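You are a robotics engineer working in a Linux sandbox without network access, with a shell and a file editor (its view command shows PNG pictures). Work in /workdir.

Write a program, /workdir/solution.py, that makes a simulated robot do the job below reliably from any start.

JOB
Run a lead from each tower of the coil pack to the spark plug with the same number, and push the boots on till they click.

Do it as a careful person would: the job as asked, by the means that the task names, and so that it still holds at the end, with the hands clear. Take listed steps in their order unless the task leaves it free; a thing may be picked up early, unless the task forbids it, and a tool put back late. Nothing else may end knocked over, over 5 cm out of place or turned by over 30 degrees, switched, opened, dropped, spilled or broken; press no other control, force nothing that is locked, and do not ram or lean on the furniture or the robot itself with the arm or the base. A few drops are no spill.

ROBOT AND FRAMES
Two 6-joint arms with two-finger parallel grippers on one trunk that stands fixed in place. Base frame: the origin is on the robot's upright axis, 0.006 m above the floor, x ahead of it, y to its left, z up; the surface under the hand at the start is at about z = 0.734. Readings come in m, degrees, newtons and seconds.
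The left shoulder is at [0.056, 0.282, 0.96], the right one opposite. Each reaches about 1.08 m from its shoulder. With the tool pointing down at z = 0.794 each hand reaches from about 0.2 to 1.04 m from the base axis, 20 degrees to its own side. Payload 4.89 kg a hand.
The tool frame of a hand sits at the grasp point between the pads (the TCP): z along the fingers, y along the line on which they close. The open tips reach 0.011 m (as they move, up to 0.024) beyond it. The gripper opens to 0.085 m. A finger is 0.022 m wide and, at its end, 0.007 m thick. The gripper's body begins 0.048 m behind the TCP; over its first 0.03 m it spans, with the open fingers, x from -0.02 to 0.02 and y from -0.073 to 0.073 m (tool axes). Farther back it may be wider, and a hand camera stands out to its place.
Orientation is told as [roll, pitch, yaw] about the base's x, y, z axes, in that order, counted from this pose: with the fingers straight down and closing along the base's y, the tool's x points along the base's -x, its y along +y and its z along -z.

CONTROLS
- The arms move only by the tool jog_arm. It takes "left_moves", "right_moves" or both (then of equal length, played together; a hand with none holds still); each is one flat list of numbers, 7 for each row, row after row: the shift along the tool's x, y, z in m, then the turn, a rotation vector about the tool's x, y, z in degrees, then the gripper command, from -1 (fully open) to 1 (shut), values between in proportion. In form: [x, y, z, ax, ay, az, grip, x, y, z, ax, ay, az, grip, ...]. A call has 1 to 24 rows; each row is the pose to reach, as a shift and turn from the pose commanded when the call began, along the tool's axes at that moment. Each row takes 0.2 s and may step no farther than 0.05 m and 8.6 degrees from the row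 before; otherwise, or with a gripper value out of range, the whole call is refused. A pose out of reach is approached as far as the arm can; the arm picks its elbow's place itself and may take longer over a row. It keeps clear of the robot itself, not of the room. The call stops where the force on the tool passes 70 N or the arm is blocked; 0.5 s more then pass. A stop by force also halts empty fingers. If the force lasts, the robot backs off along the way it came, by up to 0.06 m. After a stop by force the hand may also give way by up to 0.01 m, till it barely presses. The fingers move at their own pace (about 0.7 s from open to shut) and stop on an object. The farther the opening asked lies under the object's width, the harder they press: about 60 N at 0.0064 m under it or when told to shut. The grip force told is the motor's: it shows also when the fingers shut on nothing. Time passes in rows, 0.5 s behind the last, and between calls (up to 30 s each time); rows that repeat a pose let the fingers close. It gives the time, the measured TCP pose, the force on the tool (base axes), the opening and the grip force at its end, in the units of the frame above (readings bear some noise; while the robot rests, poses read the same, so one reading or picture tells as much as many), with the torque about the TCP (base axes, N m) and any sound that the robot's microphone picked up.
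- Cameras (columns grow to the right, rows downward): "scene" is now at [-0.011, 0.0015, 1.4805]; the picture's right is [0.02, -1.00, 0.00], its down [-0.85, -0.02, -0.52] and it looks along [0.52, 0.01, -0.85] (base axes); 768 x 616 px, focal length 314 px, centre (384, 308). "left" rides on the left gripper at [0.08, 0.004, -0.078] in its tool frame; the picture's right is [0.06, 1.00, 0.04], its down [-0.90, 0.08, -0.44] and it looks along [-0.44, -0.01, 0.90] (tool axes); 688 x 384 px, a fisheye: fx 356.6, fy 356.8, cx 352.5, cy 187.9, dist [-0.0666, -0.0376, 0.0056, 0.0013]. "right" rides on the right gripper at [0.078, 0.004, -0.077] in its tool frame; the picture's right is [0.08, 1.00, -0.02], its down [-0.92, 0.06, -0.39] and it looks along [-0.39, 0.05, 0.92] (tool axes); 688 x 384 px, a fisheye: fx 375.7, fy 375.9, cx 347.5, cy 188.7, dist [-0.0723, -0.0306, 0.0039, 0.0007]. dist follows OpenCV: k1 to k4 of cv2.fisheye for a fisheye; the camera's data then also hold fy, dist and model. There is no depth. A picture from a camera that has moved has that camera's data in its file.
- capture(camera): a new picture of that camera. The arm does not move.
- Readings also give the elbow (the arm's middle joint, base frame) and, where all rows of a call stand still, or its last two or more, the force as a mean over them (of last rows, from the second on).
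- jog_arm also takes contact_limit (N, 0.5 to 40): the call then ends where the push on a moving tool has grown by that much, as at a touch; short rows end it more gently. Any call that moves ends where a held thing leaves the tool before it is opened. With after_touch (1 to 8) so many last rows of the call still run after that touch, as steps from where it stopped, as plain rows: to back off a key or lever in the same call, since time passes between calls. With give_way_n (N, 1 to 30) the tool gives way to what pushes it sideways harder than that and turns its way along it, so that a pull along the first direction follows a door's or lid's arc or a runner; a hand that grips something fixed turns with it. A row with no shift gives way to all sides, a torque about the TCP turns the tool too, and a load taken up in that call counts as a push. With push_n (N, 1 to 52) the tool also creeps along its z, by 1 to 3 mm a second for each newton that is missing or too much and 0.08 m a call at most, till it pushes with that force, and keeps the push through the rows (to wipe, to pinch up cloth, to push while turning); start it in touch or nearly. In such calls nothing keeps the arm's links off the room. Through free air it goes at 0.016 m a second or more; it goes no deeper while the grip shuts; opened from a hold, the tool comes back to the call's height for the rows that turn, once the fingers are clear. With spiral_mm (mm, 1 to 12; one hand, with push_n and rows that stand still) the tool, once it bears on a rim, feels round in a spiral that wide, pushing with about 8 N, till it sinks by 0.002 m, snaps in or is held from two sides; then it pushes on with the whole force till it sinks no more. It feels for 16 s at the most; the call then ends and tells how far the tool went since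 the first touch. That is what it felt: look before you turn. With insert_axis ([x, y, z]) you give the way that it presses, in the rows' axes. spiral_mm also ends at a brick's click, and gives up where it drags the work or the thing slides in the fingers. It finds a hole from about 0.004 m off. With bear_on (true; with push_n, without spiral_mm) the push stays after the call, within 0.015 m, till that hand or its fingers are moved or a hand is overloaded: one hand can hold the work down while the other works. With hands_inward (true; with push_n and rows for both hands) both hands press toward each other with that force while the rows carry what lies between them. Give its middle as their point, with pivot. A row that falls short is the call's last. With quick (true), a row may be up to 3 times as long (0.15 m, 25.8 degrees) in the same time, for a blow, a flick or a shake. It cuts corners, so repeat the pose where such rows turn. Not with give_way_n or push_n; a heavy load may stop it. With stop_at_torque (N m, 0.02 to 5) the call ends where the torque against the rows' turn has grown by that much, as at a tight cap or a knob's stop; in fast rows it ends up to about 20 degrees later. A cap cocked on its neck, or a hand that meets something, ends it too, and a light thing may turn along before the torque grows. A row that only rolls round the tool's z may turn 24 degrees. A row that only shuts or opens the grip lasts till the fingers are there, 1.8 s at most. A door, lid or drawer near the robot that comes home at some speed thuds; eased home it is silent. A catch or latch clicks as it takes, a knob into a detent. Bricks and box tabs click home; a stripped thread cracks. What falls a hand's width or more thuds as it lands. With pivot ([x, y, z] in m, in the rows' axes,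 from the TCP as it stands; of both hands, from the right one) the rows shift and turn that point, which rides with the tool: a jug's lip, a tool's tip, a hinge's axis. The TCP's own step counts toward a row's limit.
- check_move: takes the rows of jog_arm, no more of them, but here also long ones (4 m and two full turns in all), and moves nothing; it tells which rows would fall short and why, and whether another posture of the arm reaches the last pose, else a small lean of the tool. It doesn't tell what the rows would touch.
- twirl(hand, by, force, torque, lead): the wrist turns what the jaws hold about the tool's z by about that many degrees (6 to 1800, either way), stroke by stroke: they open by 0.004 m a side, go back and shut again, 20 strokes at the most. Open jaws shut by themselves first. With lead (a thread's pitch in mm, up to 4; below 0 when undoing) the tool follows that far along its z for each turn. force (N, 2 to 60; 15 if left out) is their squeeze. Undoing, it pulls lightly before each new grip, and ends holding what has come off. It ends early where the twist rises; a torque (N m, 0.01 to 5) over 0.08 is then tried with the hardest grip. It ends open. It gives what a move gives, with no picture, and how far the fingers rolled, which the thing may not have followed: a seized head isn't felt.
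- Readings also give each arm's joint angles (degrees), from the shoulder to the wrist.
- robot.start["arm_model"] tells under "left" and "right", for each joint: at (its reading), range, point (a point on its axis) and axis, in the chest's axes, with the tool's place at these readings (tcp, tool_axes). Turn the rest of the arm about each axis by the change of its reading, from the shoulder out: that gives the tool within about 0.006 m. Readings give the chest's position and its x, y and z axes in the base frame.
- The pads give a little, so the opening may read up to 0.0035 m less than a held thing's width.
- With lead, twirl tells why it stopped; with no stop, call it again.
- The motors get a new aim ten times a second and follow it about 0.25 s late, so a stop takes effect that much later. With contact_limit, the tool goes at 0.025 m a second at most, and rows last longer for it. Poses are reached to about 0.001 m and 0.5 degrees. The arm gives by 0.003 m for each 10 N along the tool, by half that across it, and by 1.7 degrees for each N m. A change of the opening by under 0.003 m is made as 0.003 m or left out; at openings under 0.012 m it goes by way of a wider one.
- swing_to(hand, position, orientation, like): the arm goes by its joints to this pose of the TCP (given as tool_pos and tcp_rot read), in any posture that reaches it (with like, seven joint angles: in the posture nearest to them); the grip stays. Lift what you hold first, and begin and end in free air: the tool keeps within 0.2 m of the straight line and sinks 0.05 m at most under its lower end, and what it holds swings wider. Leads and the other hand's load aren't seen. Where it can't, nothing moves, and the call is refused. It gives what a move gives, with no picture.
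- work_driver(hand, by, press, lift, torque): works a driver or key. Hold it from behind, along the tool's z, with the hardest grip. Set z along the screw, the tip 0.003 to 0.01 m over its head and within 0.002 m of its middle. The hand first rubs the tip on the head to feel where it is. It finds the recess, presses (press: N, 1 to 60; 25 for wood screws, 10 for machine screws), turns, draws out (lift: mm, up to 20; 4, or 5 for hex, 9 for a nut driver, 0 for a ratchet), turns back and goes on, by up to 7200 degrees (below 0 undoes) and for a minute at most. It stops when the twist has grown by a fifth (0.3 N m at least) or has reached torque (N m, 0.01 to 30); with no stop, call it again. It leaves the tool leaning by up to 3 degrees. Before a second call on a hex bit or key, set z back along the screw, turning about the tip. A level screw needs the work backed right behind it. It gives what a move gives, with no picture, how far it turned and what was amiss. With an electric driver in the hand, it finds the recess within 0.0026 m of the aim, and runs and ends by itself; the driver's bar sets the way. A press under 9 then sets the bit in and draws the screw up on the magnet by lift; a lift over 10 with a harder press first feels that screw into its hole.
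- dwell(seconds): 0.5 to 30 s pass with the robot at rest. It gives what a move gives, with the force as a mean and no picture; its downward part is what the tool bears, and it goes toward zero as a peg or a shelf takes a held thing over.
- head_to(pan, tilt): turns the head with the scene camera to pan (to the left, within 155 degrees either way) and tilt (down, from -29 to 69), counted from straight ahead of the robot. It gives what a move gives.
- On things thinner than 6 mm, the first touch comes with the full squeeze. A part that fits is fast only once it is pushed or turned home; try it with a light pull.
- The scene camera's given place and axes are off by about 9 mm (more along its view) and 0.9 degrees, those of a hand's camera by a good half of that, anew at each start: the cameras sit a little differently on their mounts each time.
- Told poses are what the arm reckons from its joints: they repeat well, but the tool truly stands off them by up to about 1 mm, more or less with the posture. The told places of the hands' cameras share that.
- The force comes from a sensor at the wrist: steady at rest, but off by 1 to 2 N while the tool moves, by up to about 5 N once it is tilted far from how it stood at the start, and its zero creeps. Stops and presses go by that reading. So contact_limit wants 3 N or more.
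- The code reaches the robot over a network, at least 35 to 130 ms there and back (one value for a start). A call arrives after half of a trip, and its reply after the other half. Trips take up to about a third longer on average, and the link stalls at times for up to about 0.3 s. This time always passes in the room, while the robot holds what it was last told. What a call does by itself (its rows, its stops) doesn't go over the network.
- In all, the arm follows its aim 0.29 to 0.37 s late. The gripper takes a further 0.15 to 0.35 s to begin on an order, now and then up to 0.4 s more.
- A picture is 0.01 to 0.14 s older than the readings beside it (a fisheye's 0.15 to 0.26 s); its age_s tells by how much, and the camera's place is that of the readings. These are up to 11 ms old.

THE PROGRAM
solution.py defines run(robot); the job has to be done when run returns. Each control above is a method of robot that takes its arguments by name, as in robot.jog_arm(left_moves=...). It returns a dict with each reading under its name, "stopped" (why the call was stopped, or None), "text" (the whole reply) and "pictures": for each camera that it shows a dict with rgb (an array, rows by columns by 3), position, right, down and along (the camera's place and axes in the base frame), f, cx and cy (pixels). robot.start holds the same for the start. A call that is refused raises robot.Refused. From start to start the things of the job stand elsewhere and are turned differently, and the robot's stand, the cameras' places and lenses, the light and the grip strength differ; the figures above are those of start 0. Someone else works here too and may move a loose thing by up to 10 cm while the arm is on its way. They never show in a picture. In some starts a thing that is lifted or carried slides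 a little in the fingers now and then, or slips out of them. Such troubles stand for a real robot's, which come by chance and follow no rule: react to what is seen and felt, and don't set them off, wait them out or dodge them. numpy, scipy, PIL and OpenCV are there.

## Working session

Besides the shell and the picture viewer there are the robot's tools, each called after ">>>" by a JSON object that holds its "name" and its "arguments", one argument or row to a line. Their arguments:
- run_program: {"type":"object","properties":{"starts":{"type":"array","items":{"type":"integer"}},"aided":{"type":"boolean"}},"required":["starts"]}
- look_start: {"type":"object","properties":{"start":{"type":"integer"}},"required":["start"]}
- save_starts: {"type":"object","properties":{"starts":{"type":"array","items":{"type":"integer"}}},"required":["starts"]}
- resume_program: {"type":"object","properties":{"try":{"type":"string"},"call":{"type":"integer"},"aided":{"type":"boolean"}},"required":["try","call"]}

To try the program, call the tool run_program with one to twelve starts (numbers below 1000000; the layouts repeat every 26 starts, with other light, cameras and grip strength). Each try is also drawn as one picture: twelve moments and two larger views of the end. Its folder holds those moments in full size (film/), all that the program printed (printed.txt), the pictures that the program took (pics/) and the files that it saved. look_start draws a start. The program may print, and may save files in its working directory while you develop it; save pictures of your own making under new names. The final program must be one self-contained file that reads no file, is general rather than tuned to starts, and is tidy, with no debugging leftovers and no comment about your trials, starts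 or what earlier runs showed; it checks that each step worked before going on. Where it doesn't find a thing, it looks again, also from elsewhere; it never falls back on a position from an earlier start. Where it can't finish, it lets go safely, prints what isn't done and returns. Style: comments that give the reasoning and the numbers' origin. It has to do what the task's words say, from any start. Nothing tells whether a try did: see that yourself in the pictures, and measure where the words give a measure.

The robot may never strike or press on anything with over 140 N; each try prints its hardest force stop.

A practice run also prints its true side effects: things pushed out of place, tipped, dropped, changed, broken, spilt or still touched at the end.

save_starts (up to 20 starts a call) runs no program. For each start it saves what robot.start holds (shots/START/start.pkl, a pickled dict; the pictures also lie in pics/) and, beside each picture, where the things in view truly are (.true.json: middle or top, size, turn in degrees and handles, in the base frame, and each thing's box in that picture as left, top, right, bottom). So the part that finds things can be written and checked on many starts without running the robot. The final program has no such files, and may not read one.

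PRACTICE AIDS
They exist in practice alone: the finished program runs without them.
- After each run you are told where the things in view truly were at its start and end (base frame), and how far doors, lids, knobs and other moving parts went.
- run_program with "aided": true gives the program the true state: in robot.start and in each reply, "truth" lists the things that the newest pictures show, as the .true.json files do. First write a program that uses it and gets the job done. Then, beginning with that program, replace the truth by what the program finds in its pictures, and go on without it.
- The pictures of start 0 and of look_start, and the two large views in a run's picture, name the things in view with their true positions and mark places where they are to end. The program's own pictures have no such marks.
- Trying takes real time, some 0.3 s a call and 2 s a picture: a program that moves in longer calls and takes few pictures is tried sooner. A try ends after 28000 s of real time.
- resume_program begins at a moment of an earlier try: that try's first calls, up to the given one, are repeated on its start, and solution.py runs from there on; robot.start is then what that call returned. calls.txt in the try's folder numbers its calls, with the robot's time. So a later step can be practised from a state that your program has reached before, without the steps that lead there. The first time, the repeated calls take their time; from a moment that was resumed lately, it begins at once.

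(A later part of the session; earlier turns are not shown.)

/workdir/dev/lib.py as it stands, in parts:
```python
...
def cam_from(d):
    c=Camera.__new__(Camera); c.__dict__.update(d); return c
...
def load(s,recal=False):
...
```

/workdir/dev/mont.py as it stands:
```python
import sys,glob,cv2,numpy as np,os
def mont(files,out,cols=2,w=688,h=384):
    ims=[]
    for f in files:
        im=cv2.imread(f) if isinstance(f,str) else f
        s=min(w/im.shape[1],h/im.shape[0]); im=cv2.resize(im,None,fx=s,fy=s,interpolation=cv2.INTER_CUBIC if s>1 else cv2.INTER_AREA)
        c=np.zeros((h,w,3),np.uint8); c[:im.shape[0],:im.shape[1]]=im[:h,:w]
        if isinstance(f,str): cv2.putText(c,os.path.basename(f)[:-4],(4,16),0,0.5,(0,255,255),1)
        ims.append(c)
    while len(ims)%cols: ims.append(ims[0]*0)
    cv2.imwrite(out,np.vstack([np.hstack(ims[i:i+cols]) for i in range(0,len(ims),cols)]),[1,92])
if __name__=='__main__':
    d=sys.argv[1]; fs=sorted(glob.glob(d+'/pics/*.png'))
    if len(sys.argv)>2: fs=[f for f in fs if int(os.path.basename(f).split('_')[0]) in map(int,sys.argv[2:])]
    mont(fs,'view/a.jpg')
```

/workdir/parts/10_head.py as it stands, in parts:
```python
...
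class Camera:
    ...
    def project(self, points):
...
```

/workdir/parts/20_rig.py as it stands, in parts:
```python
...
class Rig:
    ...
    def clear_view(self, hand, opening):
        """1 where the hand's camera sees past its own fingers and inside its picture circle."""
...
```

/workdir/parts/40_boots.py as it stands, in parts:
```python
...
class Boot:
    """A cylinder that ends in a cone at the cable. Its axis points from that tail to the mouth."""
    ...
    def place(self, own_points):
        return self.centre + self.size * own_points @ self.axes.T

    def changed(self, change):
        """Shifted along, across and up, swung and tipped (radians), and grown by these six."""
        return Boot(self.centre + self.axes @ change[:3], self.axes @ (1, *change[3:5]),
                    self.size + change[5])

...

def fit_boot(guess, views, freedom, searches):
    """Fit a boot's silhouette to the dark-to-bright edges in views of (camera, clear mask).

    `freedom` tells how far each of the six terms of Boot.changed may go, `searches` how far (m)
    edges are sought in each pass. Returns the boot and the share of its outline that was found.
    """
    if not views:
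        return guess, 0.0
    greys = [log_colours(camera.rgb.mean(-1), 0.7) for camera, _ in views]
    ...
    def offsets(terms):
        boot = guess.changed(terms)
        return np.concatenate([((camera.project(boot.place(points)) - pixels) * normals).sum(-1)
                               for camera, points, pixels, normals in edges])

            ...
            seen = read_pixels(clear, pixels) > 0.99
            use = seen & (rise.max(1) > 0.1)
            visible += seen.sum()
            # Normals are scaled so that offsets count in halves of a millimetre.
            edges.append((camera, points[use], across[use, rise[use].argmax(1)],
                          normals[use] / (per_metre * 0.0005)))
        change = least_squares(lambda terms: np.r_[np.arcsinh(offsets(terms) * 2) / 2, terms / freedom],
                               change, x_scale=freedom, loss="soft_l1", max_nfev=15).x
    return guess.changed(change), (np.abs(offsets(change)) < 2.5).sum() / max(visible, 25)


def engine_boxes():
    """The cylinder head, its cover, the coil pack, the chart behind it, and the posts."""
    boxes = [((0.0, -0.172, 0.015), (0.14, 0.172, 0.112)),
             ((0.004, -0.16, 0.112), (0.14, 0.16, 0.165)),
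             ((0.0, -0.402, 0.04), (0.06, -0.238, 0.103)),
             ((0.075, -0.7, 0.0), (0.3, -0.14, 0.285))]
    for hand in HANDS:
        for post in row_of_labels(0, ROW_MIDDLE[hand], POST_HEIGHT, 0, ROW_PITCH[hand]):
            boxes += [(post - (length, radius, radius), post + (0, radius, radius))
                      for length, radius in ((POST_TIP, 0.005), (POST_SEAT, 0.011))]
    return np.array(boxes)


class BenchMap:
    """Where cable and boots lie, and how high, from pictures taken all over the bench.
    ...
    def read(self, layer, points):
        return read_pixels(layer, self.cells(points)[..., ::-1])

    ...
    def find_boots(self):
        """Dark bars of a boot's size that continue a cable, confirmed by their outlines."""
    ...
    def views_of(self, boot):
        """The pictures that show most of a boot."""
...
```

```bash
cd /workdir && cat > dev/brief.sh <<'EOF'
# compact view of a try's prints
grep -v "on post\|fast boot\|\. start \|\. seat \|\. pull\|in hand\|   true\|\. F \|hover\|heard: snap\|MOVE FAILED" $1/printed.txt | sed 's/array//g; s/the force on the tool changed by as much as was asked.*along as[^]]*\]/CONTACT/' | cut -c1-${2:-200}
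EOF
for s in 1 2; do echo "#### $s"; sh dev/brief.sh runs/014_start$s; done; grep -n "tug\|clicked\|snap" runs/014_start7/printed.txt | cut -c1-150
```

```text
#### 1
plugs from left to right: [1, 2, 3, 4]
towers from left to right: [1, 4, 2, 3]
=== survey 0 robot 35 real 69
  . L 0.328 (0.328, 0.0, 1.7) [(([-0.099, -0.078,  0.009]), 90), (([-0.058, -0.444,  0.009]), -75)] 
  . L 0.483 (0.483, 0.0, 0.9) [(([-0.115,  0.169,  0.009]), 111), (([-0.03 , -0.35 ,  0.009]), -84)] 
  . L 0.485 (0.485, 0.0, 1.0) [(([-0.255,  0.164,  0.008]), 71), (([-0.253, -0.35 ,  0.009]), -68)] 
  . L 0.485 (0.485, 0.0, 1.1) [(([-0.178,  0.05 ,  0.009]), 75), (([-0.221, -0.474,  0.009]), -84)] 
  . ready [(-0.08, 0, 4), (1.45, 3, 1), (1.74, 3, 2), (2.18, 3, 3)] {'place': [(1, 'right')], 'crowd': [(2, 'right')]}
  . shift right [-0.046  -0.2158  0.0035] -87 5 False (([-0.1479, -0.1759,  0.0353]), -87, False)
  . widths [0.006] [([-0.5705, -0.2111,  1.3   ])]
=== survey 1 robot 90 real 136
  . L 0.328 (0.328, 0.0, 1.7) [(([-0.106, -0.073,  0.009]), 88), (([-0.065, -0.438,  0.008]), -71)] 
  . L 0.482 (0.482, 0.0, 0.5) [(([-0.088,  0.214,  0.01 ]), 80), (([-0.123, -0.309,  0.009]), -80)] 
  . L 0.485 (0.485, 0.0, 1.2) [(([-0.254,  0.164,  0.009]), 71), (([-0.253, -0.349,  0.008]), -68)] 
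  . L 0.485 (0.485, 0.0, 1.0) [(([-0.178,  0.05 ,  0.009]), 75), (([-0.221, -0.474,  0.009]), -84)] 
  . ready [(0.99, 0, 4), (1.45, 3, 1), (2.37, 3, 2), (2.77, 3, 3)] {'place': [], 'crowd': [(1, 'right'), (2, 'right')]}
  . widths [0.0172, 0.0172] [([ 0.0606,  0.2152, -0.1   ]), ([-0.3699,  0.3364,  0.5   ])]
  . tug left 28.3 [ 5.4856 -3.1239 -4.6   ]
plug 4: clicked on and stood a pull of 5 N
  . tug right 28.9 [ 3.1658  1.0136 -3.1   ]
  . tug right 28.9 [ 5.2452 -1.3372 -1.4   ]
tower 4: clicked on and stood a pull of 5 N
=== survey 2 robot 174 real 253
  . L 0.485 (0.485, 0.0, 1.1) [(([-0.255,  0.164,  0.008]), 71), (([-0.253, -0.349,  0.008]), -68)] 
  . L 0.485 (0.485, 0.0, 1.0) [(([-0.178,  0.05 ,  0.008]), 75), (([-0.221, -0.474,  0.009]), -84)] 
  . L 0.483 (0.483, 0.0, 0.5) [(([-0.087,  0.214,  0.008]), 80), (([-0.123, -0.31 ,  0.008]), -80)] 
  . ready [(1.45, 1, 1), (2.37, 1, 2), (1.78, 1, 3)] {'place': [], 'crowd': [(0, 'right'), (2, 'right')]}
  . widths [0.0172, 0.0172] [([-3.2223, -0.719 ,  7.4   ]), ([-0.5663,  0.2988,  0.    ])]
  . tug left 28.4 [ 6.5742 -1.8972 -4.7   ]
plug 1: clicked on and stood a pull of 7 N
  . tug right 29.2 [ 7.8865  0.2887 -2.6   ]
tower 1: clicked on and stood a pull of 8 N
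=== survey 3 robot 255 real 378
  . L 0.485 (0.485, 0.0, 1.1) [(([-0.255,  0.164,  0.008]), 71), (([-0.253, -0.35 ,  0.008]), -68)] 
  . L 0.483 (0.483, 0.0, 0.5) [(([-0.087,  0.214,  0.009]), 80), (([-0.123, -0.309,  0.009]), -80)] 
  . ready [(2.81, 0, 2), (2.22, 0, 3)] {'place': [], 'crowd': [(1, 'right')]}
  . widths [0.0172, 0.0172] [([ 0.0941, -0.4911,  0.3   ]), ([-0.6604,  0.7899,  0.1   ])]
  . tug left 29.6 [  6.3215  -6.4256 -11.5   ]
plug 3: clicked on and stood a pull of 6 N
  . tug right 29.7 [ 5.2848  1.114  -3.2   ]
tower 3: clicked on and stood a pull of 5 N
=== survey 4 robot 349 real 529
  . L 0.483 (0.483, 0.0, 0.5) [(([-0.087,  0.214,  0.009]), 80), (([-0.123, -0.309,  0.008]), -80)] 
  . ready [] {'place': [], 'crowd': [(0, 'right')]}
  . shift right [-0.1229 -0.3094  0.0084] -80 0 True (([-0.2429, -0.2894,  0.0299]), -80, True)
  . REPLY 361.9 stopped in row 9 (right hand): CONTACT [('right', ([-0.1225, -0.3107,  0.0565]), ([-0.9, -0.1,  0.6]), 0.0281)]
=== survey 5 robot 379 real 570
  . L 0.485 (0.485, 0.0, 0.8) [(([-0.08 ,  0.214,  0.009]), 76), (([-0.116, -0.308,  0.009]), -80)] 
  . ready [] {'place': [], 'crowd': [(0, 'right')]}
  . shift right [-0.1227 -0.2637  0.0047] -77 0 False (([-0.2527, -0.2437,  0.0326]), -77, True)
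  . REPLY 391.9 stopped in row 12 (right hand): CONTACT [('right', ([-0.1225, -0.265 ,  0.0384]), ([-2.8, -2.7,  3.4]), 0.0204)]
=== survey 6 robot 409 real 612
  . L 0.486 (0.486, 0.0, 0.8) [(([-0.08 ,  0.213,  0.01 ]), 76), (([-0.116, -0.308,  0.009]), -79)] 
  . ready [] {'place': [], 'crowd': [(0, 'right')]}
  . shift right [-0.1301 -0.2352  0.0044] -80 0 False (([-0.2601, -0.2052,  0.033 ]), -80, True)
  . REPLY 422.1 stopped in row 11 (right hand): CONTACT [('right', ([-0.1294, -0.2345,  0.0496]), ([-0. ,  0.1,  3.8]), 0.0204)]
=== survey 7 robot 440 real 652
  . L 0.485 (0.485, 0.0, 0.9) [(([-0.08 ,  0.213,  0.01 ]), 75), (([-0.116, -0.309,  0.009]), -81)] 
  . ready [] {'place': [], 'crowd': [(0, 'right')]}
  . shift right [-0.132  -0.2152  0.0057] -88 0 False (([-0.262 , -0.1852,  0.0317]), -88, True)
  . REPLY 453.9 stopped in row 4 (right hand): CONTACT [('right', ([-0.1315, -0.2154,  0.0319]), ([0.1, 0. , 5. ]), 0.0196)]
=== survey 8 robot 472 real 695
  . L 0.485 (0.485, 0.0, 0.9) [(([-0.08 ,  0.213,  0.01 ]), 75), (([-0.118, -0.31 ,  0.009]), -83)] 
  . ready [] {'place': [], 'crowd': [(0, 'right')]}
  . shift right [-0.13   -0.1862  0.0069] -90 0 False (([-0.27  , -0.1562,  0.0305]), -90, True)
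  . widths [0.0048] [([-0.7857, -0.1505, -0.2   ])]
  . REPLY 496.0 stopped in row 11 (right hand): CONTACT [('right', ([-0.1689, -0.1786,  0.0955]), ([ 4.7, -2.3, -2.8]), 0.0048)]
  . REPLY 499.3 stopped in row 13 (right hand): CONTACT [('right', ([-0.1676, -0.1775,  0.0563]), ([ 4.2, -2.8,  0.4]), 0.0048)]
=== survey 9 robot 519 real 786
  . L 0.484 (0.484, 0.0, 1.3) [(([-0.092,  0.21 ,  0.009]), 84), (([-0.087, -0.302,  0.008]), -62)] 
  . ready [] {'place': [(0, 'right')], 'crowd': []}
  . shift right [-0.1459 -0.1716  0.0036] -97 0 False (([-0.2759, -0.1116,  0.0338]), -117, True)
  . REPLY 534.1 stopped in row 4 (right hand): CONTACT [('right', ([-0.1448, -0.1719,  0.0312]), ([ 1.4, -1.7,  5.5]), 0.0204)]
=== survey 10 robot 553 real 833
  . L 0.484 (0.484, 0.0, 1.2) [(([-0.092,  0.21 ,  0.009]), 84), (([-0.087, -0.302,  0.008]), -61)] 
  . ready [] {'place': [(0, 'right')], 'crowd': []}
  . shift left [-0.0917  0.21    0.009 ] 84 0 True (([-0.1417,  0.17  ,  0.0299]), 54, False)
  . widths [0.0172] [([-0.3176, -0.4681,  0.6   ])]
=== survey 11 robot 595 real 882
  . L 0.474  [(([-0.142,  0.174,  0.009]), 69), None] 
  . ready [] {'place': [(0, 'right')], 'crowd': []}
  . shift right [-0.1518 -0.2758  0.0416] -49 0 False (([-0.2618, -0.2858,  0.0304]), -69, True)
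  . widths [0.0053] [([1.2998, 0.6562, 0.3   ])]
  . REPLY 614.1 stopped in row 4 (right hand): CONTACT [('right', ([-0.1531, -0.2773,  0.0951]), ([ 7.6, -1.1, -4.9]), 0.0053)]
  . REPLY 617.2 stopped in row 13 (right hand): CONTACT [('right', ([-0.1533, -0.2766,  0.0597]), ([ 4.1, -1. ,  0.9]), 0.0053)]
=== survey 12 robot 636 real 939
  . L 0.47  [(([-0.142,  0.174,  0.008]), 69), None] 
  . ready [] {'place': [(0, 'right')], 'crowd': []}
  . shift right [-0.1619 -0.2545  0.0424] -75 0 False (([-0.2719, -0.2545,  0.0304]), -85, True)
  . widths [0.0056] [([-1.9037, -0.161 , -0.3   ])]
  . REPLY 656.8 stopped in row 5 (right hand): CONTACT [('right', ([-0.1714, -0.2568,  0.0937]), ([ 6.9, -1.8, -2.2]), 0.0056)]
  . REPLY 659.9 stopped in row 12 (right hand): CONTACT [('right', ([-0.1683, -0.2562,  0.0571]), ([ 4.1, -1.6,  0.2]), 0.0056)]
=== survey 13 robot 680 real 1007
  . L 0.471  [(([-0.142,  0.174,  0.009]), 69), None] 
  . ready [] {'place': [(0, 'right')], 'crowd': []}
  . shift right [-0.1585 -0.2745  0.0413] -60 0 False (([-0.2685, -0.2745,  0.0304]), -70, True)
  . widths [0.0053] [([-0.3887,  0.4346, -0.1   ])]
  . REPLY 700.3 stopped in row 4 (right hand): CONTACT [('right', ([-0.1598, -0.2753,  0.0955]), ([ 6.3, -0.1, -4. ]), 0.0053)]
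  . REPLY 703.7 stopped in row 14 (right hand): CONTACT [('right', ([-0.1602, -0.2747,  0.0548]), ([ 4.1, -1.1,  0.8]), 0.0053)]
=== survey 14 robot 723 real 1067
  . L 0.481 (0.481, 0.0, 1.5) [(([-0.143,  0.173,  0.009]), 69), (([-0.086, -0.304,  0.009]), -41)] 
  . ready [] {'place': [(0, 'right')], 'crowd': []}
  . shift right [-0.1434 -0.2548  0.0049] -41 0 False (([-0.2234, -0.3148,  0.0325]), -71, True)
  . REPLY 735.3 stopped in row 12 (right hand): CONTACT [('right', ([-0.1413, -0.255 ,  0.0375]), ([ 1.4, -1.1,  3.3]), 0.0196)]
=== survey 15 robot 752 real 1107
  . L 0.483 (0.483, 0.0, 1.6) [(([-0.142,  0.174,  0.009]), 69), (([-0.086, -0.304,  0.009]), -40)] 
  . ready [] {'place': [(0, 'right')], 'crowd': []}
  . shift right [-0.1592 -0.2426  0.0035] -40 0 False (([-0.2292, -0.3026,  0.0339]), -70, True)
  . REPLY 763.6 stopped in row 12 (right hand): CONTACT [('right', ([-0.1576, -0.2433,  0.035 ]), ([ 2.1, -1.6,  4. ]), 0.0201)]
not finished: too many tries
#### 2
plugs from left to right: [1, 2, 3, 4]
towers from left to right: [1, 4, 2, 3]
=== survey 0 robot 37 real 71
  . L 0.485 (0.485, 0.0, 0.9) [(([-0.136,  0.044,  0.009]), 93), (([-0.067, -0.482,  0.008]), -79)] 
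  . L 0.324 (0.324, 0.0, 1.3) [(([-0.061,  0.072,  0.009]), 82), (([-0.069, -0.289,  0.009]), -62)] 
  . L 0.484 (0.484, 0.0, 0.9) [(([-0.288,  0.11 ,  0.01 ]), 114), (([-0.172, -0.404,  0.008]), -84)] 
  . L 0.486 (0.486, 0.0, 1.0) [(([-0.275,  0.265,  0.01 ]), 103), (([-0.292, -0.256,  0.009]), -105)] 
  . ready [(1.87, 0, 1), (1.52, 0, 2), (0.62, 0, 3), (3.39, 2, 1), (3.13, 2, 2), (1.23, 2, 3), (5.15, 3, 1), (4.88, 3, 2), (2.98, 3, 3)] {'place': [(1, 'left'), (1, 'right')], 'crowd': []}
  . shift left [-0.0787 -0.0599  0.004 ] 63 0 False (([-0.1887, -0.0299,  0.0334]), 63, False)
  . widths [0.006] [([ 0.1878,  1.1021, -0.2   ])]
=== survey 1 robot 92 real 139
  . L 0.485 (0.485, 0.0, 1.0) [(([-0.288,  0.11 ,  0.011]), 114), (([-0.172, -0.404,  0.009]), -84)] 
  . L 0.486 (0.486, 0.0, 1.0) [(([-0.169,  0.046,  0.009]), 104), (([-0.069, -0.475,  0.008]), -79)] 
  . L 0.327 (0.327, 0.0, 2.1) [(([-0.189,  0.104,  0.01 ]), 90), (([-0.1  , -0.236,  0.01 ]), -37)] 
  . L 0.486 (0.486, 0.0, 0.9) [(([-0.275,  0.265,  0.01 ]), 103), (([-0.292, -0.256,  0.009]), -105)] 
  . ready [(3.6, 0, 1), (1.55, 0, 2), (1.23, 0, 3), (5.36, 3, 1), (3.3, 3, 2), (2.98, 3, 3)] {'place': [], 'crowd': [(1, 'left'), (2, 'right')]}
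  . widths [0.0176, 0.0176] [([0.3889, 1.0044, 0.    ]), ([-0.9011,  0.09  ,  0.1   ])]
  . tug left 29.2 [ 5.144  -3.9433 -6.8   ]
plug 3: clicked on and stood a pull of 5 N
  . tug right 31.4 [  2.4699   2.7275 -10.5   ]
  . tug right 31.2 [ 6.7664  3.0751 -6.6   ]
tower 3: clicked on and stood a pull of 7 N
=== survey 2 robot 187 real 280
  . L 0.486 (0.486, 0.0, 1.1) [(([-0.169,  0.046,  0.009]), 104), (([-0.069, -0.475,  0.008]), -79)] 
  . L 0.486 (0.486, 0.0, 1.1) [(([-0.275,  0.266,  0.01 ]), 103), (([-0.292, -0.256,  0.009]), -105)] 
  . L 0.326 (0.326, 0.0, 2.0) [(([-0.189,  0.104,  0.009]), 89), (([-0.1  , -0.236,  0.01 ]), -37)] 
  . ready [(3.86, 1, 1), (1.8, 1, 2)] {'place': [], 'crowd': [(0, 'left'), (2, 'right')]}
  . widths [0.0176, 0.0176] [([0.4966, 0.3055, 0.4   ]), ([-0.4011,  0.0956,  0.5   ])]
  . tug left 28.6 [ 5.0362 -3.2444 -8.1   ]
plug 2: clicked on and stood a pull of 5 N
  . tug right 28.3 [ 6.8951  0.4764 -8.8   ]
tower 2: clicked on and stood a pull of 7 N
=== survey 3 robot 278 real 416
  . L 0.486 (0.486, 0.0, 1.1) [(([-0.169,  0.046,  0.009]), 104), (([-0.069, -0.475,  0.008]), -79)] 
  . L 0.325 (0.325, 0.0, 1.8) [(([-0.189,  0.104,  0.009]), 89), (([-0.1  , -0.236,  0.01 ]), -37)] 
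  . ready [] {'place': [], 'crowd': [(0, 'left'), (1, 'right')]}
  . shift left [-0.18   -0.0087  0.0038] 85 0 False (([-0.23  ,  0.0213,  0.0335]), 55, False)
  . widths [0.006] [([-0.7077,  0.6922,  0.9   ])]
=== survey 4 robot 321 real 479
  . L 0.485 (0.485, 0.0, 0.9) [(([-0.161,  0.054,  0.009]), 92), (([-0.07 , -0.465,  0.008]), -74)] 
  . L 0.327 (0.327, 0.0, 1.8) [(([-0.245,  0.149,  0.009]), 96), (([-0.135, -0.193,  0.01 ]), -40)] 
  . ready [(1.92, 0, 1)] {'place': [], 'crowd': [(1, 'right')]}
  . widths [0.0176, 0.0176] [([ 0.0989,  0.1011, -0.1   ]), ([-0.7988, -0.1089, -0.3   ])]
  . tug left 29.4 [ 6.2118 -1.0313 -8.5   ]
plug 1: clicked on and stood a pull of 6 N
  . tug right 28.7 [  8.1641   3.2906 -12.1   ]
tower 1: clicked on and stood a pull of 8 N
=== survey 5 robot 411 real 675
  . L 0.321 (0.321, 0.0, 1.6) [(([-0.238,  0.191,  0.009]), 105), (([-0.199, -0.163,  0.011]), -122)] 
  . ready [] {'place': [], 'crowd': [(0, 'right')]}
  . shift left [-0.194   0.0012  0.0232] 90 0 False (([-0.234 ,  0.0012,  0.0304]), 90, False)
  . widths [0.0052] [([ 0.1845,  1.4021, -0.2   ])]
=== survey 6 robot 454 real 744
  . L 0.321 (0.321, 0.0, 1.7) [(([-0.291,  0.184,  0.009]), 122), (([-0.195, -0.153,  0.012]), -116)] 
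  . ready [] {'place': [], 'crowd': [(0, 'right')]}
  . shift left [-0.2061  0.0196  0.026 ] 96 0 False (([-0.2261,  0.0196,  0.0304]), 86, False)
  . widths [0.0052] [([ 0.6977,  0.2077, -0.6   ])]
=== survey 7 robot 496 real 803
  . L 0.322 (0.322, 0.0, 1.7) [(([-0.296,  0.186,  0.01 ]), 122), (([-0.193, -0.148,  0.011]), -116)] 
  . ready [] {'place': [], 'crowd': [(0, 'right')]}
  . shift left [-0.2128  0.0424  0.0261] 106 0 False (([-0.2428,  0.0224,  0.0304]), 96, False)
  . widths [0.0052] [([-0.9966, -0.3111,  1.1   ])]
=== survey 8 robot 539 real 870
  . L 0.32 (0.32, 0.0, 1.8) [(([-0.315,  0.174,  0.009]), 129), (([-0.192, -0.149,  0.011]), -116)] 
  . ready [] {'place': [], 'crowd': [(0, 'right')]}
  . shift left [-0.2282  0.0597  0.023 ] 134 0 False (([-0.2282,  0.0297,  0.0304]), 114, False)
  . widths [0.0056] [([0.2956, 0.4033, 0.5   ])]
=== survey 9 robot 583 real 938
  . L 0.321 (0.321, 0.0, 1.7) [(([-0.281,  0.174,  0.009]), 120), (([-0.201, -0.166,  0.01 ]), -119)] 
  . ready [] {'place': [], 'crowd': [(0, 'right')]}
  . shift left [-0.2402  0.0841  0.0167] 109 0 False (([-0.2702,  0.0841,  0.0304]), 99, False)
  . widths [0.0052] [([-0.4022,  0.1956,  0.7   ])]
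=== survey 10 robot 626 real 1001
  . L 0.319 (0.319, 0.0, 1.9) [(([-0.305,  0.169,  0.009]), 125), (([-0.199, -0.159,  0.011]), -118)] 
  . ready [] {'place': [], 'crowd': [(0, 'right')]}
  . shift left [-0.1995 -0.024   0.0287] 121 0 False (([-0.2195, -0.074 ,  0.0304]), 111, False)
  . widths [0.0052] [([-0.5088,  0.7944, -0.5   ])]
=== survey 11 robot 672 real 1069
  . L 0.321 (0.321, 0.0, 1.8) [(([-0.298,  0.134,  0.009]), 126), (([-0.199, -0.198,  0.015]), -116)] 
  . ready [] {'place': [], 'crowd': [(0, 'right')]}
  . shift left [-0.2307  0.026   0.0234] 138 0 False (([-0.2507,  0.026 ,  0.0304]), 118, False)
  . widths [0.0052] [([-0.4022,  0.1956,  0.4   ])]
=== survey 12 robot 716 real 1125
  . L 0.322 (0.322, 0.0, 1.6) [(([-0.303,  0.134,  0.009]), 126), (([-0.196, -0.197,  0.016]), -113)] 
  . ready [] {'place': [], 'crowd': [(0, 'right')]}
  . shift left [-0.2065 -0.044   0.0332] 108 0 False (([-0.2265, -0.084 ,  0.0304]), 98, False)
  . widths [0.0052] [([0.5955, 0.4066, 0.3   ])]
=== survey 13 robot 759 real 1186
  . L 0.321 (0.321, 0.0, 0.8) [(([-0.317,  0.105,  0.009]), 125), (([-0.13 , -0.211,  0.013]), -73)] 
  . ready [] {'place': [], 'crowd': [(0, 'right')]}
  . shift left [-0.2017 -0.09    0.0151] 130 0 False (([-0.2417, -0.09  ,  0.0304]), 100, False)
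  . widths [0.0056] [([-0.4966, -0.3055,  0.4   ])]
  . REPLY 791.5 None ['heard: thud'] [('left', ([-0.1397,  0.0902,  0.2205]), ([-0.3, -0.1, -0.5]), 0.0848), ('right', ([-0.1406, -0.4299,  0.2205]), ([-0.6, -0.4,  0.1]), 0.0853)]
=== survey 14 robot 803 real 1258
  . ready [] {'place': [], 'crowd': []}
not finished: nothing to do
45:  . REPLY 136.9 None ['heard: snap'] [('left', array([-0.0489, -0.1205,  0.077 ]), array([-13.9,  -0.3,  -1. ]), 0.0189)]
47:  . tug left 25.7 [ 2.5104 -0.7055 -3.4   ]
48:  . tug left 25.8 [ 5.0796 -1.1168 -2.    ]
49:plug 4: clicked on and stood a pull of 5 N
62:  . REPLY 151.1 None ['heard: snap'] [('right', array([-0.0472, -0.3001,  0.0786]), array([-54.8,  -0.3,   0.2]), 0.0189)]
64:  . tug right 27.4 [  9.3539   3.9439 -13.6   ]
65:tower 4: clicked on and stood a pull of 9 N
104:  . REPLY 224.1 None ['heard: snap'] [('left', array([-0.0481,  0.1195,  0.0776]), array([-16.8,   0.8,   0.9]), 0.0189)]
106:  . tug left 27.3 [ 6.3743 -2.2932 -6.3   ]
107:plug 1: clicked on and stood a pull of 6 N
121:  . REPLY 238.5 None ['heard: snap'] [('right', array([-0.0462, -0.2602,  0.0764]), array([ 11.1,   3.8, -13.8]), 0.0183)]
174:  . REPLY 352.8 None ['heard: snap'] [('left', array([-0.0484, -0.0406,  0.0784]), array([-20.1,   2.4,   0.5]), 0.0189)]
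176:  . tug left 26.4 [ 6.3942 -3.7248 -5.6   ]
177:plug 3: clicked on and stood a pull of 6 N
190:  . REPLY 366.1 None ['heard: snap'] [('right', array([-0.0457, -0.3802,  0.0777]), array([-53.9,  -0.9,   1.3]), 0.0183)]
192:  . tug right 27.3 [  9.7074   1.6299 -13.9   ]
193:tower 3: clicked on and stood a pull of 10 N
288:  . REPLY 574.5 None ['heard: snap'] [('left', array([-0.049 ,  0.0395,  0.077 ]), array([-19.4,   0.6,   1.2]), 0.0183)]
290:  . tug left 26.3 [ 6.4919 -2.2147 -3.9   ]
291:plug 2: clicked on and stood a pull of 6 N
297:  . REPLY 581.5 None ['heard: snap'] [('right', array([-0.05  , -0.3404,  0.0776]), array([-15.1,   1.5,   1.1]), 0.0183)]
299:  . tug right 26.5 [ 4.707  -0.9403 -3.5   ]
300:tower 2: clicked on and stood a pull of 5 N
```

```bash
cd /workdir && sed -n '25,66p;88,125p;160,195p' runs/014_start7/printed.txt | sed 's/array//g' | cut -c1-170; python3 - <<'EOF'
import sys; sys.path.insert(0,'dev')
from mont import mont
mont([f'runs/014_start1/map{n:02d}.png' for n in (1,4,9)]+[f'runs/014_start2/map{n:02d}.png' for n in (1,3,5)],'view/a.jpg',2,720,230)
EOF
```

```text
  . pull 0.3756 [-0.2356  1.3728  0.1   ]
  . pull 0.3795 [-0.1379  2.8829 -0.2   ]
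  . in hand left [0.0012 0.0003 0.0148] [-0.9992  0.0008  0.0408] 0.979 0.89
  .    true [0.0007 0.0007 0.0176]
  . in hand right [-0.      0.0003  0.0184] [-0.9988  0.001  -0.0498] 0.99 0.67
  .    true [0.0008 0.0007 0.0181]
  . start left -0.5 [-0.9804 -0.8239  1.3   ] [-0.4 -0.6]
  . start left 3.3 [-2.7257 -1.393   2.3   ] [-0.5  0.5]
  . start left 7.0 [-2.9222  0.1759  3.3   ] [-0.2  1.7]
  . start left 10.6 [-4.7653 -1.3935  0.9   ] [-0.4  1.5]
  . start left 14.8 [-4.4518 -0.3344  0.8   ] [-0.5  1.8]
  . start right -0.1 [-0.1374  0.3334  0.4   ] [ 0.6 -0.4]
  . start right 4.0 [-0.0982  0.5295 -0.6   ] [ 0.5 -0.2]
  . start right 8.1 [-1.4315 -0.5298  1.4   ] [0.1 0.7]
  . start right 11.1 [-4.0986 -1.1187  0.8   ] [0.2 0.5]
  . seat left 16.8 [-5.1578 -0.2953  1.5   ]
  . seat left 17.9 [-9.747   0.2136  3.5   ]
  . seat left 19.1 [-13.3949   0.8404   2.    ]
  . seat left 21.3 [-13.2966  -0.199    1.1   ]
  . seat left 23.9 [-13.6495  -0.9443   0.    ]
  . REPLY 136.9 None ['heard: snap'] [('left', ([-0.0489, -0.1205,  0.077 ]), ([-13.9,  -0.3,  -1. ]), 0.0189)]
  . seat left 25.7 [-14.0417  -0.8659  -0.3   ]
  . tug left 25.7 [ 2.5104 -0.7055 -3.4   ]
  . tug left 25.8 [ 5.0796 -1.1168 -2.    ]
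plug 4: clicked on and stood a pull of 5 N
  . seat right 12.4 [-7.4717 -1.6686  1.9   ]
  . seat right 15.3 [-6.0599 -0.217   1.1   ]
  . seat right 17.6 [-5.8441 -0.6681  0.2   ]
  . seat right 18.6 [-9.6293 -0.2178  1.3   ]
  . seat right 19.8 [-14.8259  -2.2389   2.2   ]
  . seat right 20.8 [-20.3959  -1.0242   1.4   ]
  . seat right 20.9 [-26.6129  -0.496    2.    ]
  . seat right 21.6 [-35.0457  -1.3608   2.2   ]
  . seat right 22.0 [-40.9294  -0.1853   2.8   ]
  . seat right 22.8 [-42.694   -2.3822   1.5   ]
  . seat right 23.5 [-47.8718  -0.7359   0.7   ]
  . seat right 24.7 [-52.1471  -0.6976   1.5   ]
  . REPLY 151.1 None ['heard: snap'] [('right', ([-0.0472, -0.3001,  0.0786]), ([-54.8,  -0.3,   0.2]), 0.0189)]
  . seat right 26.2 [-54.6185   0.7139   0.3   ]
  . tug right 27.4 [  9.3539   3.9439 -13.6   ]
tower 4: clicked on and stood a pull of 9 N
  . on post [-0.     -0.1199  0.0598] [(-0.0735, 0.0), (-0.0815, 0.0), (-0.0782, 0.74)]
  .    true [0.0015 0.0003 0.0166]
  . start left 0.0 [ 0.1764  0.3727 -0.6   ] [ 0.5 -0.3]
  . start left 3.5 [-0.1569  0.2353  0.4   ] [ 0.5 -0.1]
  . start left 6.8 [-3.471  -1.0402  3.2   ] [0.  0.6]
  . start left 10.4 [-2.2354 -1.491   1.2   ] [0.2 0.5]
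  . start left 14.5 [-3.3928 -0.138   1.3   ] [-0.1  0.9]
  . start right -0.9 [ 0.5296 -0.4117  0.    ] [ 0.3 -0.2]
  . start right 3.3 [ 0.0983 -1.0394 -0.3   ] [ 0.3 -0.1]
  . start right 7.3 [0.5687 0.2943 0.8   ] [-0.5  0.2]
  . start right 11.1 [-1.4707 -0.7259 -0.2   ] [-0.4  0.1]
  . seat left 16.6 [-3.5888 -0.6087  0.5   ]
  . seat left 18.4 [-6.9623  0.881   1.3   ]
  . seat left 19.4 [-9.9036 -1.0808  0.    ]
  . seat left 20.6 [-14.3558   0.6245   3.5   ]
  . seat left 22.9 [-13.6499   1.0953   1.2   ]
  . seat left 25.5 [-13.7671  -1.0228  -1.2   ]
  . REPLY 224.1 None ['heard: snap'] [('left', ([-0.0481,  0.1195,  0.0776]), ([-16.8,   0.8,   0.9]), 0.0189)]
  . seat left 27.2 [-16.6309   0.977    1.4   ]
  . tug left 27.3 [ 6.3743 -2.2932 -6.3   ]
plug 1: clicked on and stood a pull of 6 N
  . seat right 12.7 [-3.9224  0.2737 -0.5   ]
  . seat right 15.0 [-6.1381 -1.6291  1.7   ]
  . seat right 17.0 [-7.6287 -0.9234  0.4   ]
  . seat right 18.0 [-10.2371  -0.7082   1.    ]
  . seat right 18.4 [-20.1411  -0.2593   3.3   ]
  . seat right 18.7 [-27.0245  -1.5355   2.3   ]
  . seat right 19.5 [-31.908   -0.4579   1.4   ]
  . seat right 20.0 [-35.4966  -2.0865   2.7   ]
  . seat right 20.4 [-39.9683  -0.9892   2.    ]
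  . seat right 21.5 [-45.1654  -0.4608   0.3   ]
  . seat right 22.5 [-49.0879   0.3228   0.4   ]
  . seat right 23.9 [-53.01    -0.9332   1.5   ]
  . seat right 25.5 [-54.7162  -0.7963   0.4   ]
  . REPLY 238.5 None ['heard: snap'] [('right', ([-0.0462, -0.2602,  0.0764]), ([ 11.1,   3.8, -13.8]), 0.0183)]
  . on post [-0.     -0.1199  0.0598] [(-0.0735, 0.0), (-0.0815, 0.0), (-0.0769, 0.79)]
  . on post [ 0.0007 -0.2995  0.06  ] [(-0.0728, 0.0), (-0.0808, 0.0), (-0.0762, 0.6)]
  . on post [0.     0.1199 0.0598] [(-0.0735, 0.0), (-0.0815, 0.0), (-0.0763, 0.71)]
  . on post [ 0.0007 -0.2595  0.06  ] [(-0.0728, 0.0), (-0.0808, 0.0), (-0.0776, 0.7)]
  . start left 3.0 [-2.765  -1.0792  2.    ] [-0.2  0.4]
  . start left 6.7 [-2.7061 -1.2949  3.4   ] [-0.2  1.2]
  . start left 10.2 [-4.6872  0.0186  1.7   ] [-0.3  1.2]
  . start left 13.6 [-7.0991 -1.3351  3.1   ] [-0.2  1.7]
  . start right -0.1 [-0.0785  0.1177 -0.5   ] [-0.  -0.2]
  . start right 3.8 [-1.5297 -0.0003 -0.1   ] [0.4 0.1]
  . start right 8.1 [-2.4904 -1.2361  2.8   ] [0.  0.9]
  . start right 11.3 [-3.8634 -0.4519  0.9   ] [0.  0.9]
  . seat left 16.3 [-6.2168 -0.4916  1.6   ]
  . seat left 17.5 [-8.9037  0.3511  0.5   ]
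  . seat left 18.5 [-15.0813   0.0556   1.3   ]
  . seat left 19.1 [-18.2782   0.8982   2.    ]
  . seat left 20.8 [-20.7687   0.172    0.3   ]
  . seat left 23.3 [-20.3373   0.2898   0.3   ]
  . REPLY 352.8 None ['heard: snap'] [('left', ([-0.0484, -0.0406,  0.0784]), ([-20.1,   2.4,   0.5]), 0.0189)]
  . seat left 25.7 [-20.0436   2.2706   0.6   ]
  . tug left 26.4 [ 6.3942 -3.7248 -5.6   ]
plug 3: clicked on and stood a pull of 6 N
  . seat right 13.2 [-5.8637 -0.7661  1.9   ]
  . seat right 15.0 [-8.4134  0.2531  0.9   ]
  . seat right 17.7 [-8.5704  0.4884  0.8   ]
  . seat right 17.9 [-14.748    0.1929   0.2   ]
  . seat right 18.4 [-22.4943  -0.8089   2.3   ]
  . seat right 18.8 [-30.0249  -2.2618   3.6   ]
  . seat right 19.3 [-33.9867  -1.1644   2.6   ]
  . seat right 19.9 [-40.2039   0.3836   0.6   ]
  . seat right 20.6 [-46.4793  -0.9121   0.3   ]
  . seat right 21.5 [-48.6957   0.2445   1.    ]
  . seat right 23.0 [-53.3828  -0.2468   0.7   ]
  . seat right 24.5 [-53.716   -0.8941   0.    ]
  . REPLY 366.1 None ['heard: snap'] [('right', ([-0.0457, -0.3802,  0.0777]), ([-53.9,  -0.9,   1.3]), 0.0183)]
  . seat right 27.2 [-54.4417  -0.4432   0.9   ]
  . tug right 27.3 [  9.7074   1.6299 -13.9   ]
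tower 3: clicked on and stood a pull of 10 N
  . on post [0.     0.1199 0.0598] [(-0.0735, 0.0), (-0.0815, 0.0), (-0.0766, 0.7)]
  . on post [ 0.0007 -0.2595  0.06  ] [(-0.0728, 0.0), (-0.0808, 0.0), (-0.0778, 0.7)]
```

View /workdir/view/a.jpg

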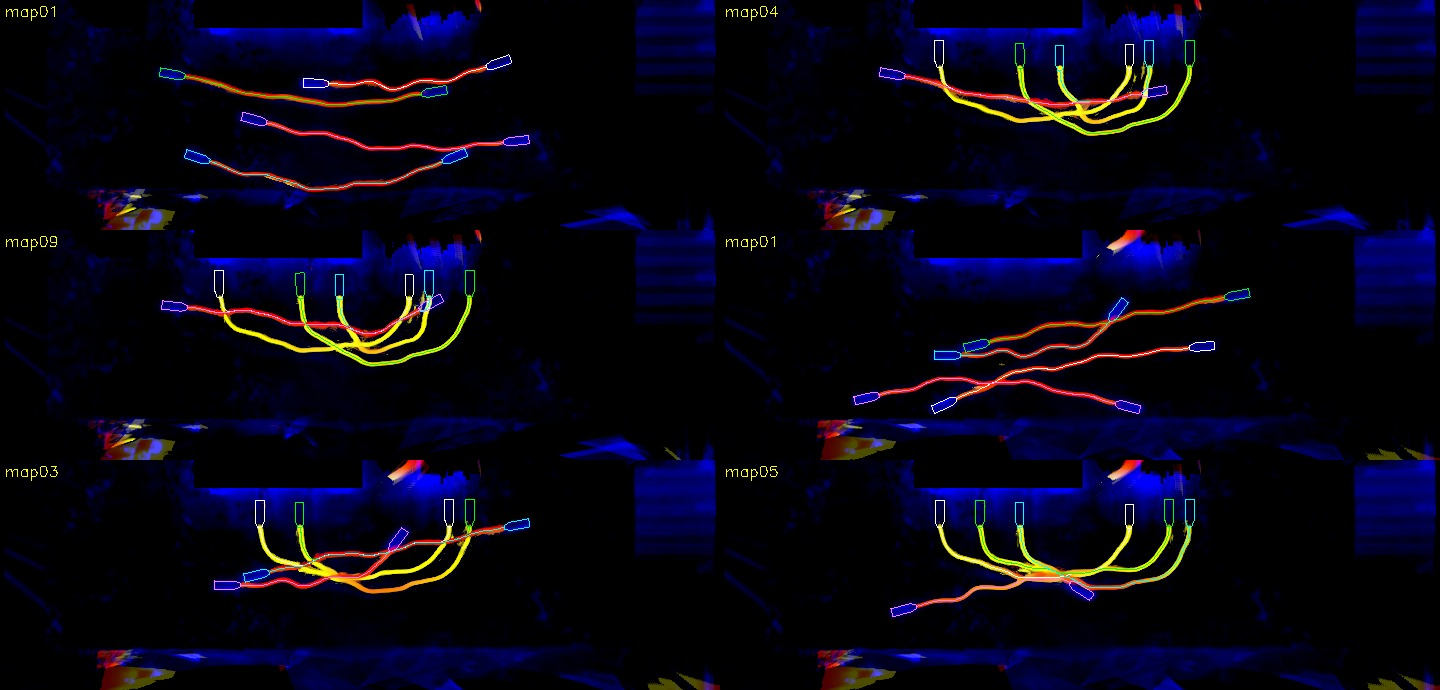

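```bash
cd /workdir && cat >> dev/lib.py <<'EOF'
def survey_of(run,n):
    D=pickle.load(open(f'/workdir/runs/{run}/survey{n:02d}.pkl','rb')); D['cams']=[cam_from(c) for c in D['cams']]; return D
EOF
cat > dev/t11.py <<'EOF'
exec(open('/workdir/dev/lib.py').read())
E={'014_start7':[[0.644, 0.055, 0.809],[0.71, -0.277, 0.809],[0.612, 0.212, 0.809],[0.687, -0.159, 0.809],[0.628, 0.134, 0.808],[0.703, -0.238, 0.809],[0.659, -0.023, 0.809],[0.695, -0.199, 0.809]],
'014_start11':[[0.652, 0.117, 0.796],[0.706, -0.258, 0.796],[0.663, 0.038, 0.796],[0.712, -0.298, 0.796],[0.64, 0.197, 0.796],[0.694, -0.179, 0.796],[0.674, -0.041, 0.796],[0.7, -0.219, 0.796]]}
for r,P in E.items():
    D=survey_of(r,0); print((np.array(P)-D['origin'])@D['axes'])
ims=[]
H=pickle.load(open('runs/014_start11/hand.pkl','rb'))
for h in H[8:]:
    c=cam_from(h['cam']); im=cv2.resize(c.rgb[...,::-1],None,fx=2,fy=2,interpolation=cv2.INTER_CUBIC)
    b=Boot(*h['fit']); px=c.project(b.place(b.RIMS))
    cv2.polylines(im,[cv2.convexHull(((px*2+.5)*8).astype(np.int32))],True,(0,255,0),1,shift=3)
    u,v=(c.project(np.array([0,0,.017]))*2).astype(int); ims.append(im[v-170:v+170,u-170:u+170])
mont(ims,'view/a.jpg',4,340,340)
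EOF
python3 dev/t11.py
```

```text
[[-0.0492 -0.0408  0.0602]
 [-0.0495 -0.3793  0.0602]
 [-0.0498  0.1195  0.0602]
 [-0.049  -0.2591  0.0602]
 [-0.0494  0.0398  0.0592]
 [-0.0487 -0.3397  0.0602]
 [-0.0498 -0.1202  0.0602]
 [-0.0489 -0.2998  0.0602]]
[[-0.0463  0.0392  0.0595]
 [-0.0471 -0.3397  0.0595]
 [-0.0469 -0.0406  0.0595]
 [-0.047  -0.3801  0.0595]
 [-0.0466  0.1201  0.0595]
 [-0.0476 -0.2598  0.0595]
 [-0.0474 -0.1203  0.0595]
 [-0.0474 -0.3002  0.0595]]
```

View /workdir/view/a.jpg

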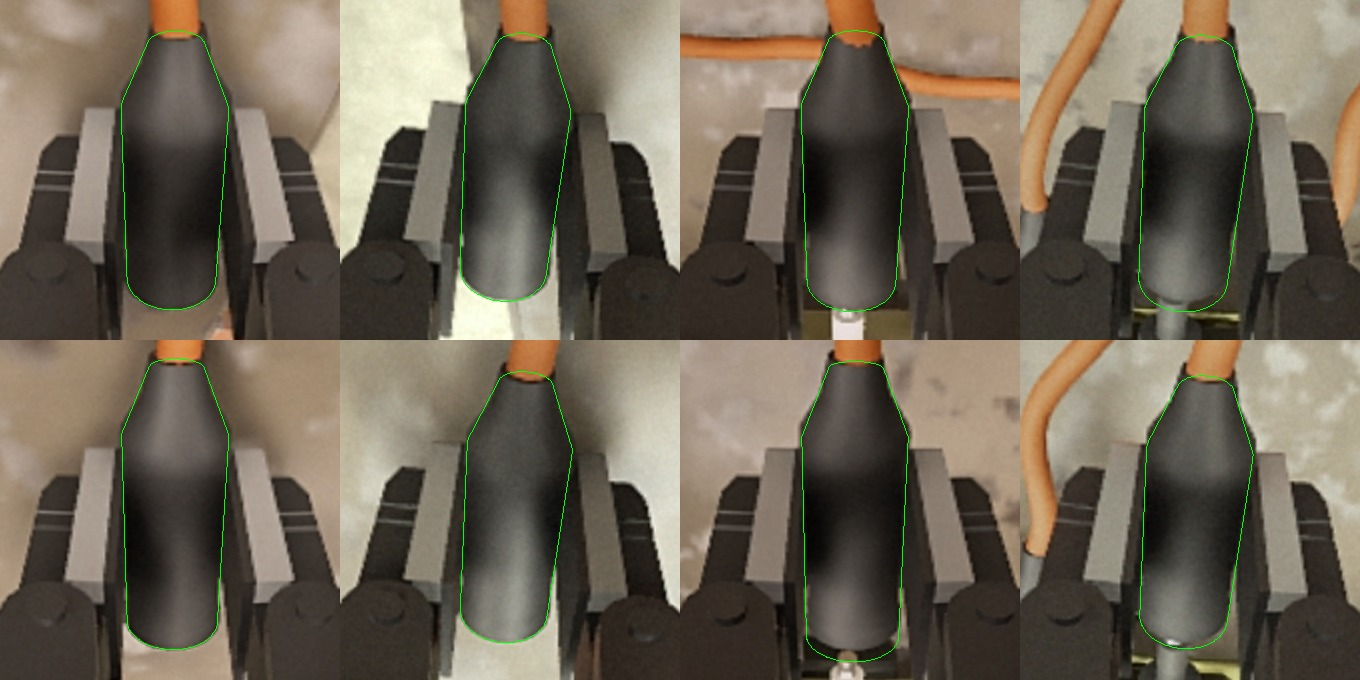

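```bash
cd /workdir && cat > dev/t12.py <<'EOF'
exec(open('/workdir/dev/lib.py').read())
src=open('/workdir/parts/40_boots.py').read()
src=src[src.index('def fit_boot'):src.index('def engine_boxes')].replace("return guess.changed(change), (np.abs(offsets(change)) < 2.5).sum() / max(visible, 25)","return guess.changed(change), np.minimum(np.abs(offsets(change)),2).mean()")
exec(src.replace('def fit_boot','def fit2'))
def rims(R,x0,r1,H=.026): return np.array([(x, radius*np.cos(a), radius*np.sin(a)) for x,radius in ((H,R),(x0,R),(-H,r1)) for a in np.linspace(0,2*np.pi,32,endpoint=False)])
cases=[];hands=[]
for s in (1,2,7,11):
    D=survey_of(f'014_start{s}',0); M=BenchMap(D['cams'],D['clear'])
    for b in M.find_boots()[:3]: cases.append((s,b,M.views_of(b)))
    H=pickle.load(open(f'runs/014_start{s}/hand.pkl','rb'))
    for h in [h for h in H if h['args'][0][2]<.001][:6]:
        c=cam_from(h['cam']); rig=Rig.__new__(Rig); rig.mount=lambda hand,c=c:c
        hands.append((s,Boot(*h['guess']),[(c,rig.clear_view(c.name,h['width']))],h['true'],h['width']))
for R,x0,r1 in [(.00867,-.0145,.0043),(.009,-.0145,.0043),(.009,-.0145,.0052),(.009,-.016,.0052),(.009,-.016,.0046),(.009,-.018,.0052),(.0093,-.016,.0052),(.0093,-.0145,.0052),(.0087,-.016,.0052),(.009,-.016,.0058)]:
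    Boot.RIMS=rims(R,x0,r1)
    A=[fit2(Boot(b.centre,b.axis),v,(0.004,)*3+(.2,.2,.05),(.002,.001)) for s,b,v in cases]
    B=[fit2(Boot(b.centre,b.axis),v,(0.003, 0.0005, 0.0001, 0.01, 0.05, 0.05),(.003,.001)) for s,b,v,t,w in hands]
    print(R,x0,r1,'survey',round(np.mean([a[1] for a in A]),3),np.reshape([a[0].size for a in A],(4,-1)).mean(1).round(3),'hand',round(np.mean([a[1] for a in B]),3),np.reshape([a[0].size for a in B],(4,-1)).mean(1).round(3),'pitch',np.mean([a[0].axis[2] for a in B]).round(3),np.std([a[0].axis[2] for a in B]).round(3),'err',np.mean([a[0].centre-h[3] for a,h in zip(B,hands)],0))
EOF
python3 dev/t12.py
```

```text
0.00867 -0.0145 0.0043 survey 0.692 [0.963 0.965 1.015 1.001] hand 0.609 [0.979 0.976 1.023 1.002] pitch 0.006 0.022 err [-0.0006  0.0002 -0.0004]
0.009 -0.0145 0.0043 survey 0.875 [0.947 0.948 0.994 0.985] hand 0.657 [0.969 0.97  1.015 0.992] pitch 0.012 0.02 err [-0.0006  0.0002 -0.0004]
0.009 -0.0145 0.0052 survey 0.768 [0.929 0.934 0.978 0.969] hand 0.574 [0.951 0.951 0.995 0.973] pitch 0.014 0.026 err [-0.0015  0.0002 -0.0004]
0.009 -0.016 0.0052 survey 0.696 [0.924 0.929 0.975 0.963] hand 0.519 [0.944 0.947 0.992 0.968] pitch 0.013 0.025 err [-0.0016  0.0001 -0.0004]
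0.009 -0.016 0.0046 survey 0.758 [0.935 0.937 0.983 0.971] hand 0.618 [0.958 0.96  1.003 0.98 ] pitch 0.017 0.027 err [-0.0012  0.0002 -0.0004]
0.009 -0.018 0.0052 survey 0.621 [0.916 0.919 0.967 0.953] hand 0.557 [0.938 0.937 0.983 0.964] pitch 0.006 0.023 err [-0.0016  0.0001 -0.0004]
0.0093 -0.016 0.0052 survey 0.829 [0.907 0.914 0.955 0.947] hand 0.525 [0.943 0.94  0.984 0.962] pitch 0.012 0.024 err [-0.0015  0.0002 -0.0004]
0.0093 -0.0145 0.0052 survey 0.896 [0.908 0.918 0.955 0.953] hand 0.58 [0.947 0.946 0.989 0.967] pitch 0.017 0.025 err [-0.0014  0.0002 -0.0004]
0.0087 -0.016 0.0052 survey 0.645 [0.942 0.945 0.994 0.981] hand 0.531 [0.951 0.953 0.998 0.975] pitch 0.011 0.025 err [-0.0017  0.0001 -0.0004]
0.009 -0.016 0.0058 survey 0.661 [0.915 0.918 0.968 0.954] hand 0.525 [0.928 0.93  0.977 0.959] pitch 0.006 0.026 err [-0.0019  0.0001 -0.0004]
```

```bash
cd /workdir && sed -i 's/^for R,x0,r1 in .*/for R,x0,r1 in [(.0087,-.017,.0054),(.0087,-.017,.0058),(.0085,-.017,.0052),(.0085,-.016,.0055),(.0083,-.017,.0052),(.0085,-.018,.0052),(.0083,-.016,.005),(.0081,-.017,.005)]:/' dev/t12.py && python3 dev/t12.py
```

```text
0.0087 -0.017 0.0054 survey 0.627 [0.936 0.939 0.99  0.974] hand 0.543 [0.943 0.943 0.99  0.968] pitch 0.003 0.023 err [-0.0018  0.0001 -0.0004]
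0.0087 -0.017 0.0058 survey 0.651 [0.932 0.935 0.989 0.971] hand 0.579 [0.935 0.933 0.982 0.965] pitch 0.001 0.023 err [-0.002   0.0001 -0.0004]
0.0085 -0.017 0.0052 survey 0.655 [0.953 0.954 1.007 0.99 ] hand 0.543 [0.953 0.954 0.998 0.976] pitch 0.004 0.024 err [-0.0017  0.0001 -0.0004]
0.0085 -0.016 0.0055 survey 0.677 [0.957 0.956 1.01  0.992] hand 0.541 [0.948 0.948 0.995 0.973] pitch 0.007 0.025 err [-0.002   0.0001 -0.0004]
0.0083 -0.017 0.0052 survey 0.696 [0.967 0.97  1.025 1.005] hand 0.556 [0.958 0.958 1.004 0.981] pitch 0.004 0.024 err [-0.0019  0.0001 -0.0004]
0.0085 -0.018 0.0052 survey 0.669 [0.949 0.95  1.003 0.986] hand 0.545 [0.951 0.952 0.997 0.973] pitch 0.005 0.025 err [-0.0019  0.0001 -0.0004]
0.0083 -0.016 0.005 survey 0.653 [0.971 0.975 1.031 1.009] hand 0.584 [0.967 0.966 1.013 0.988] pitch 0.009 0.023 err [-0.0017  0.0001 -0.0004]
0.0081 -0.017 0.005 survey 0.721 [0.985 0.984 1.047 1.02 ] hand 0.579 [0.967 0.966 1.015 0.989] pitch 0.008 0.025 err [-0.0019  0.0001 -0.0004]
```

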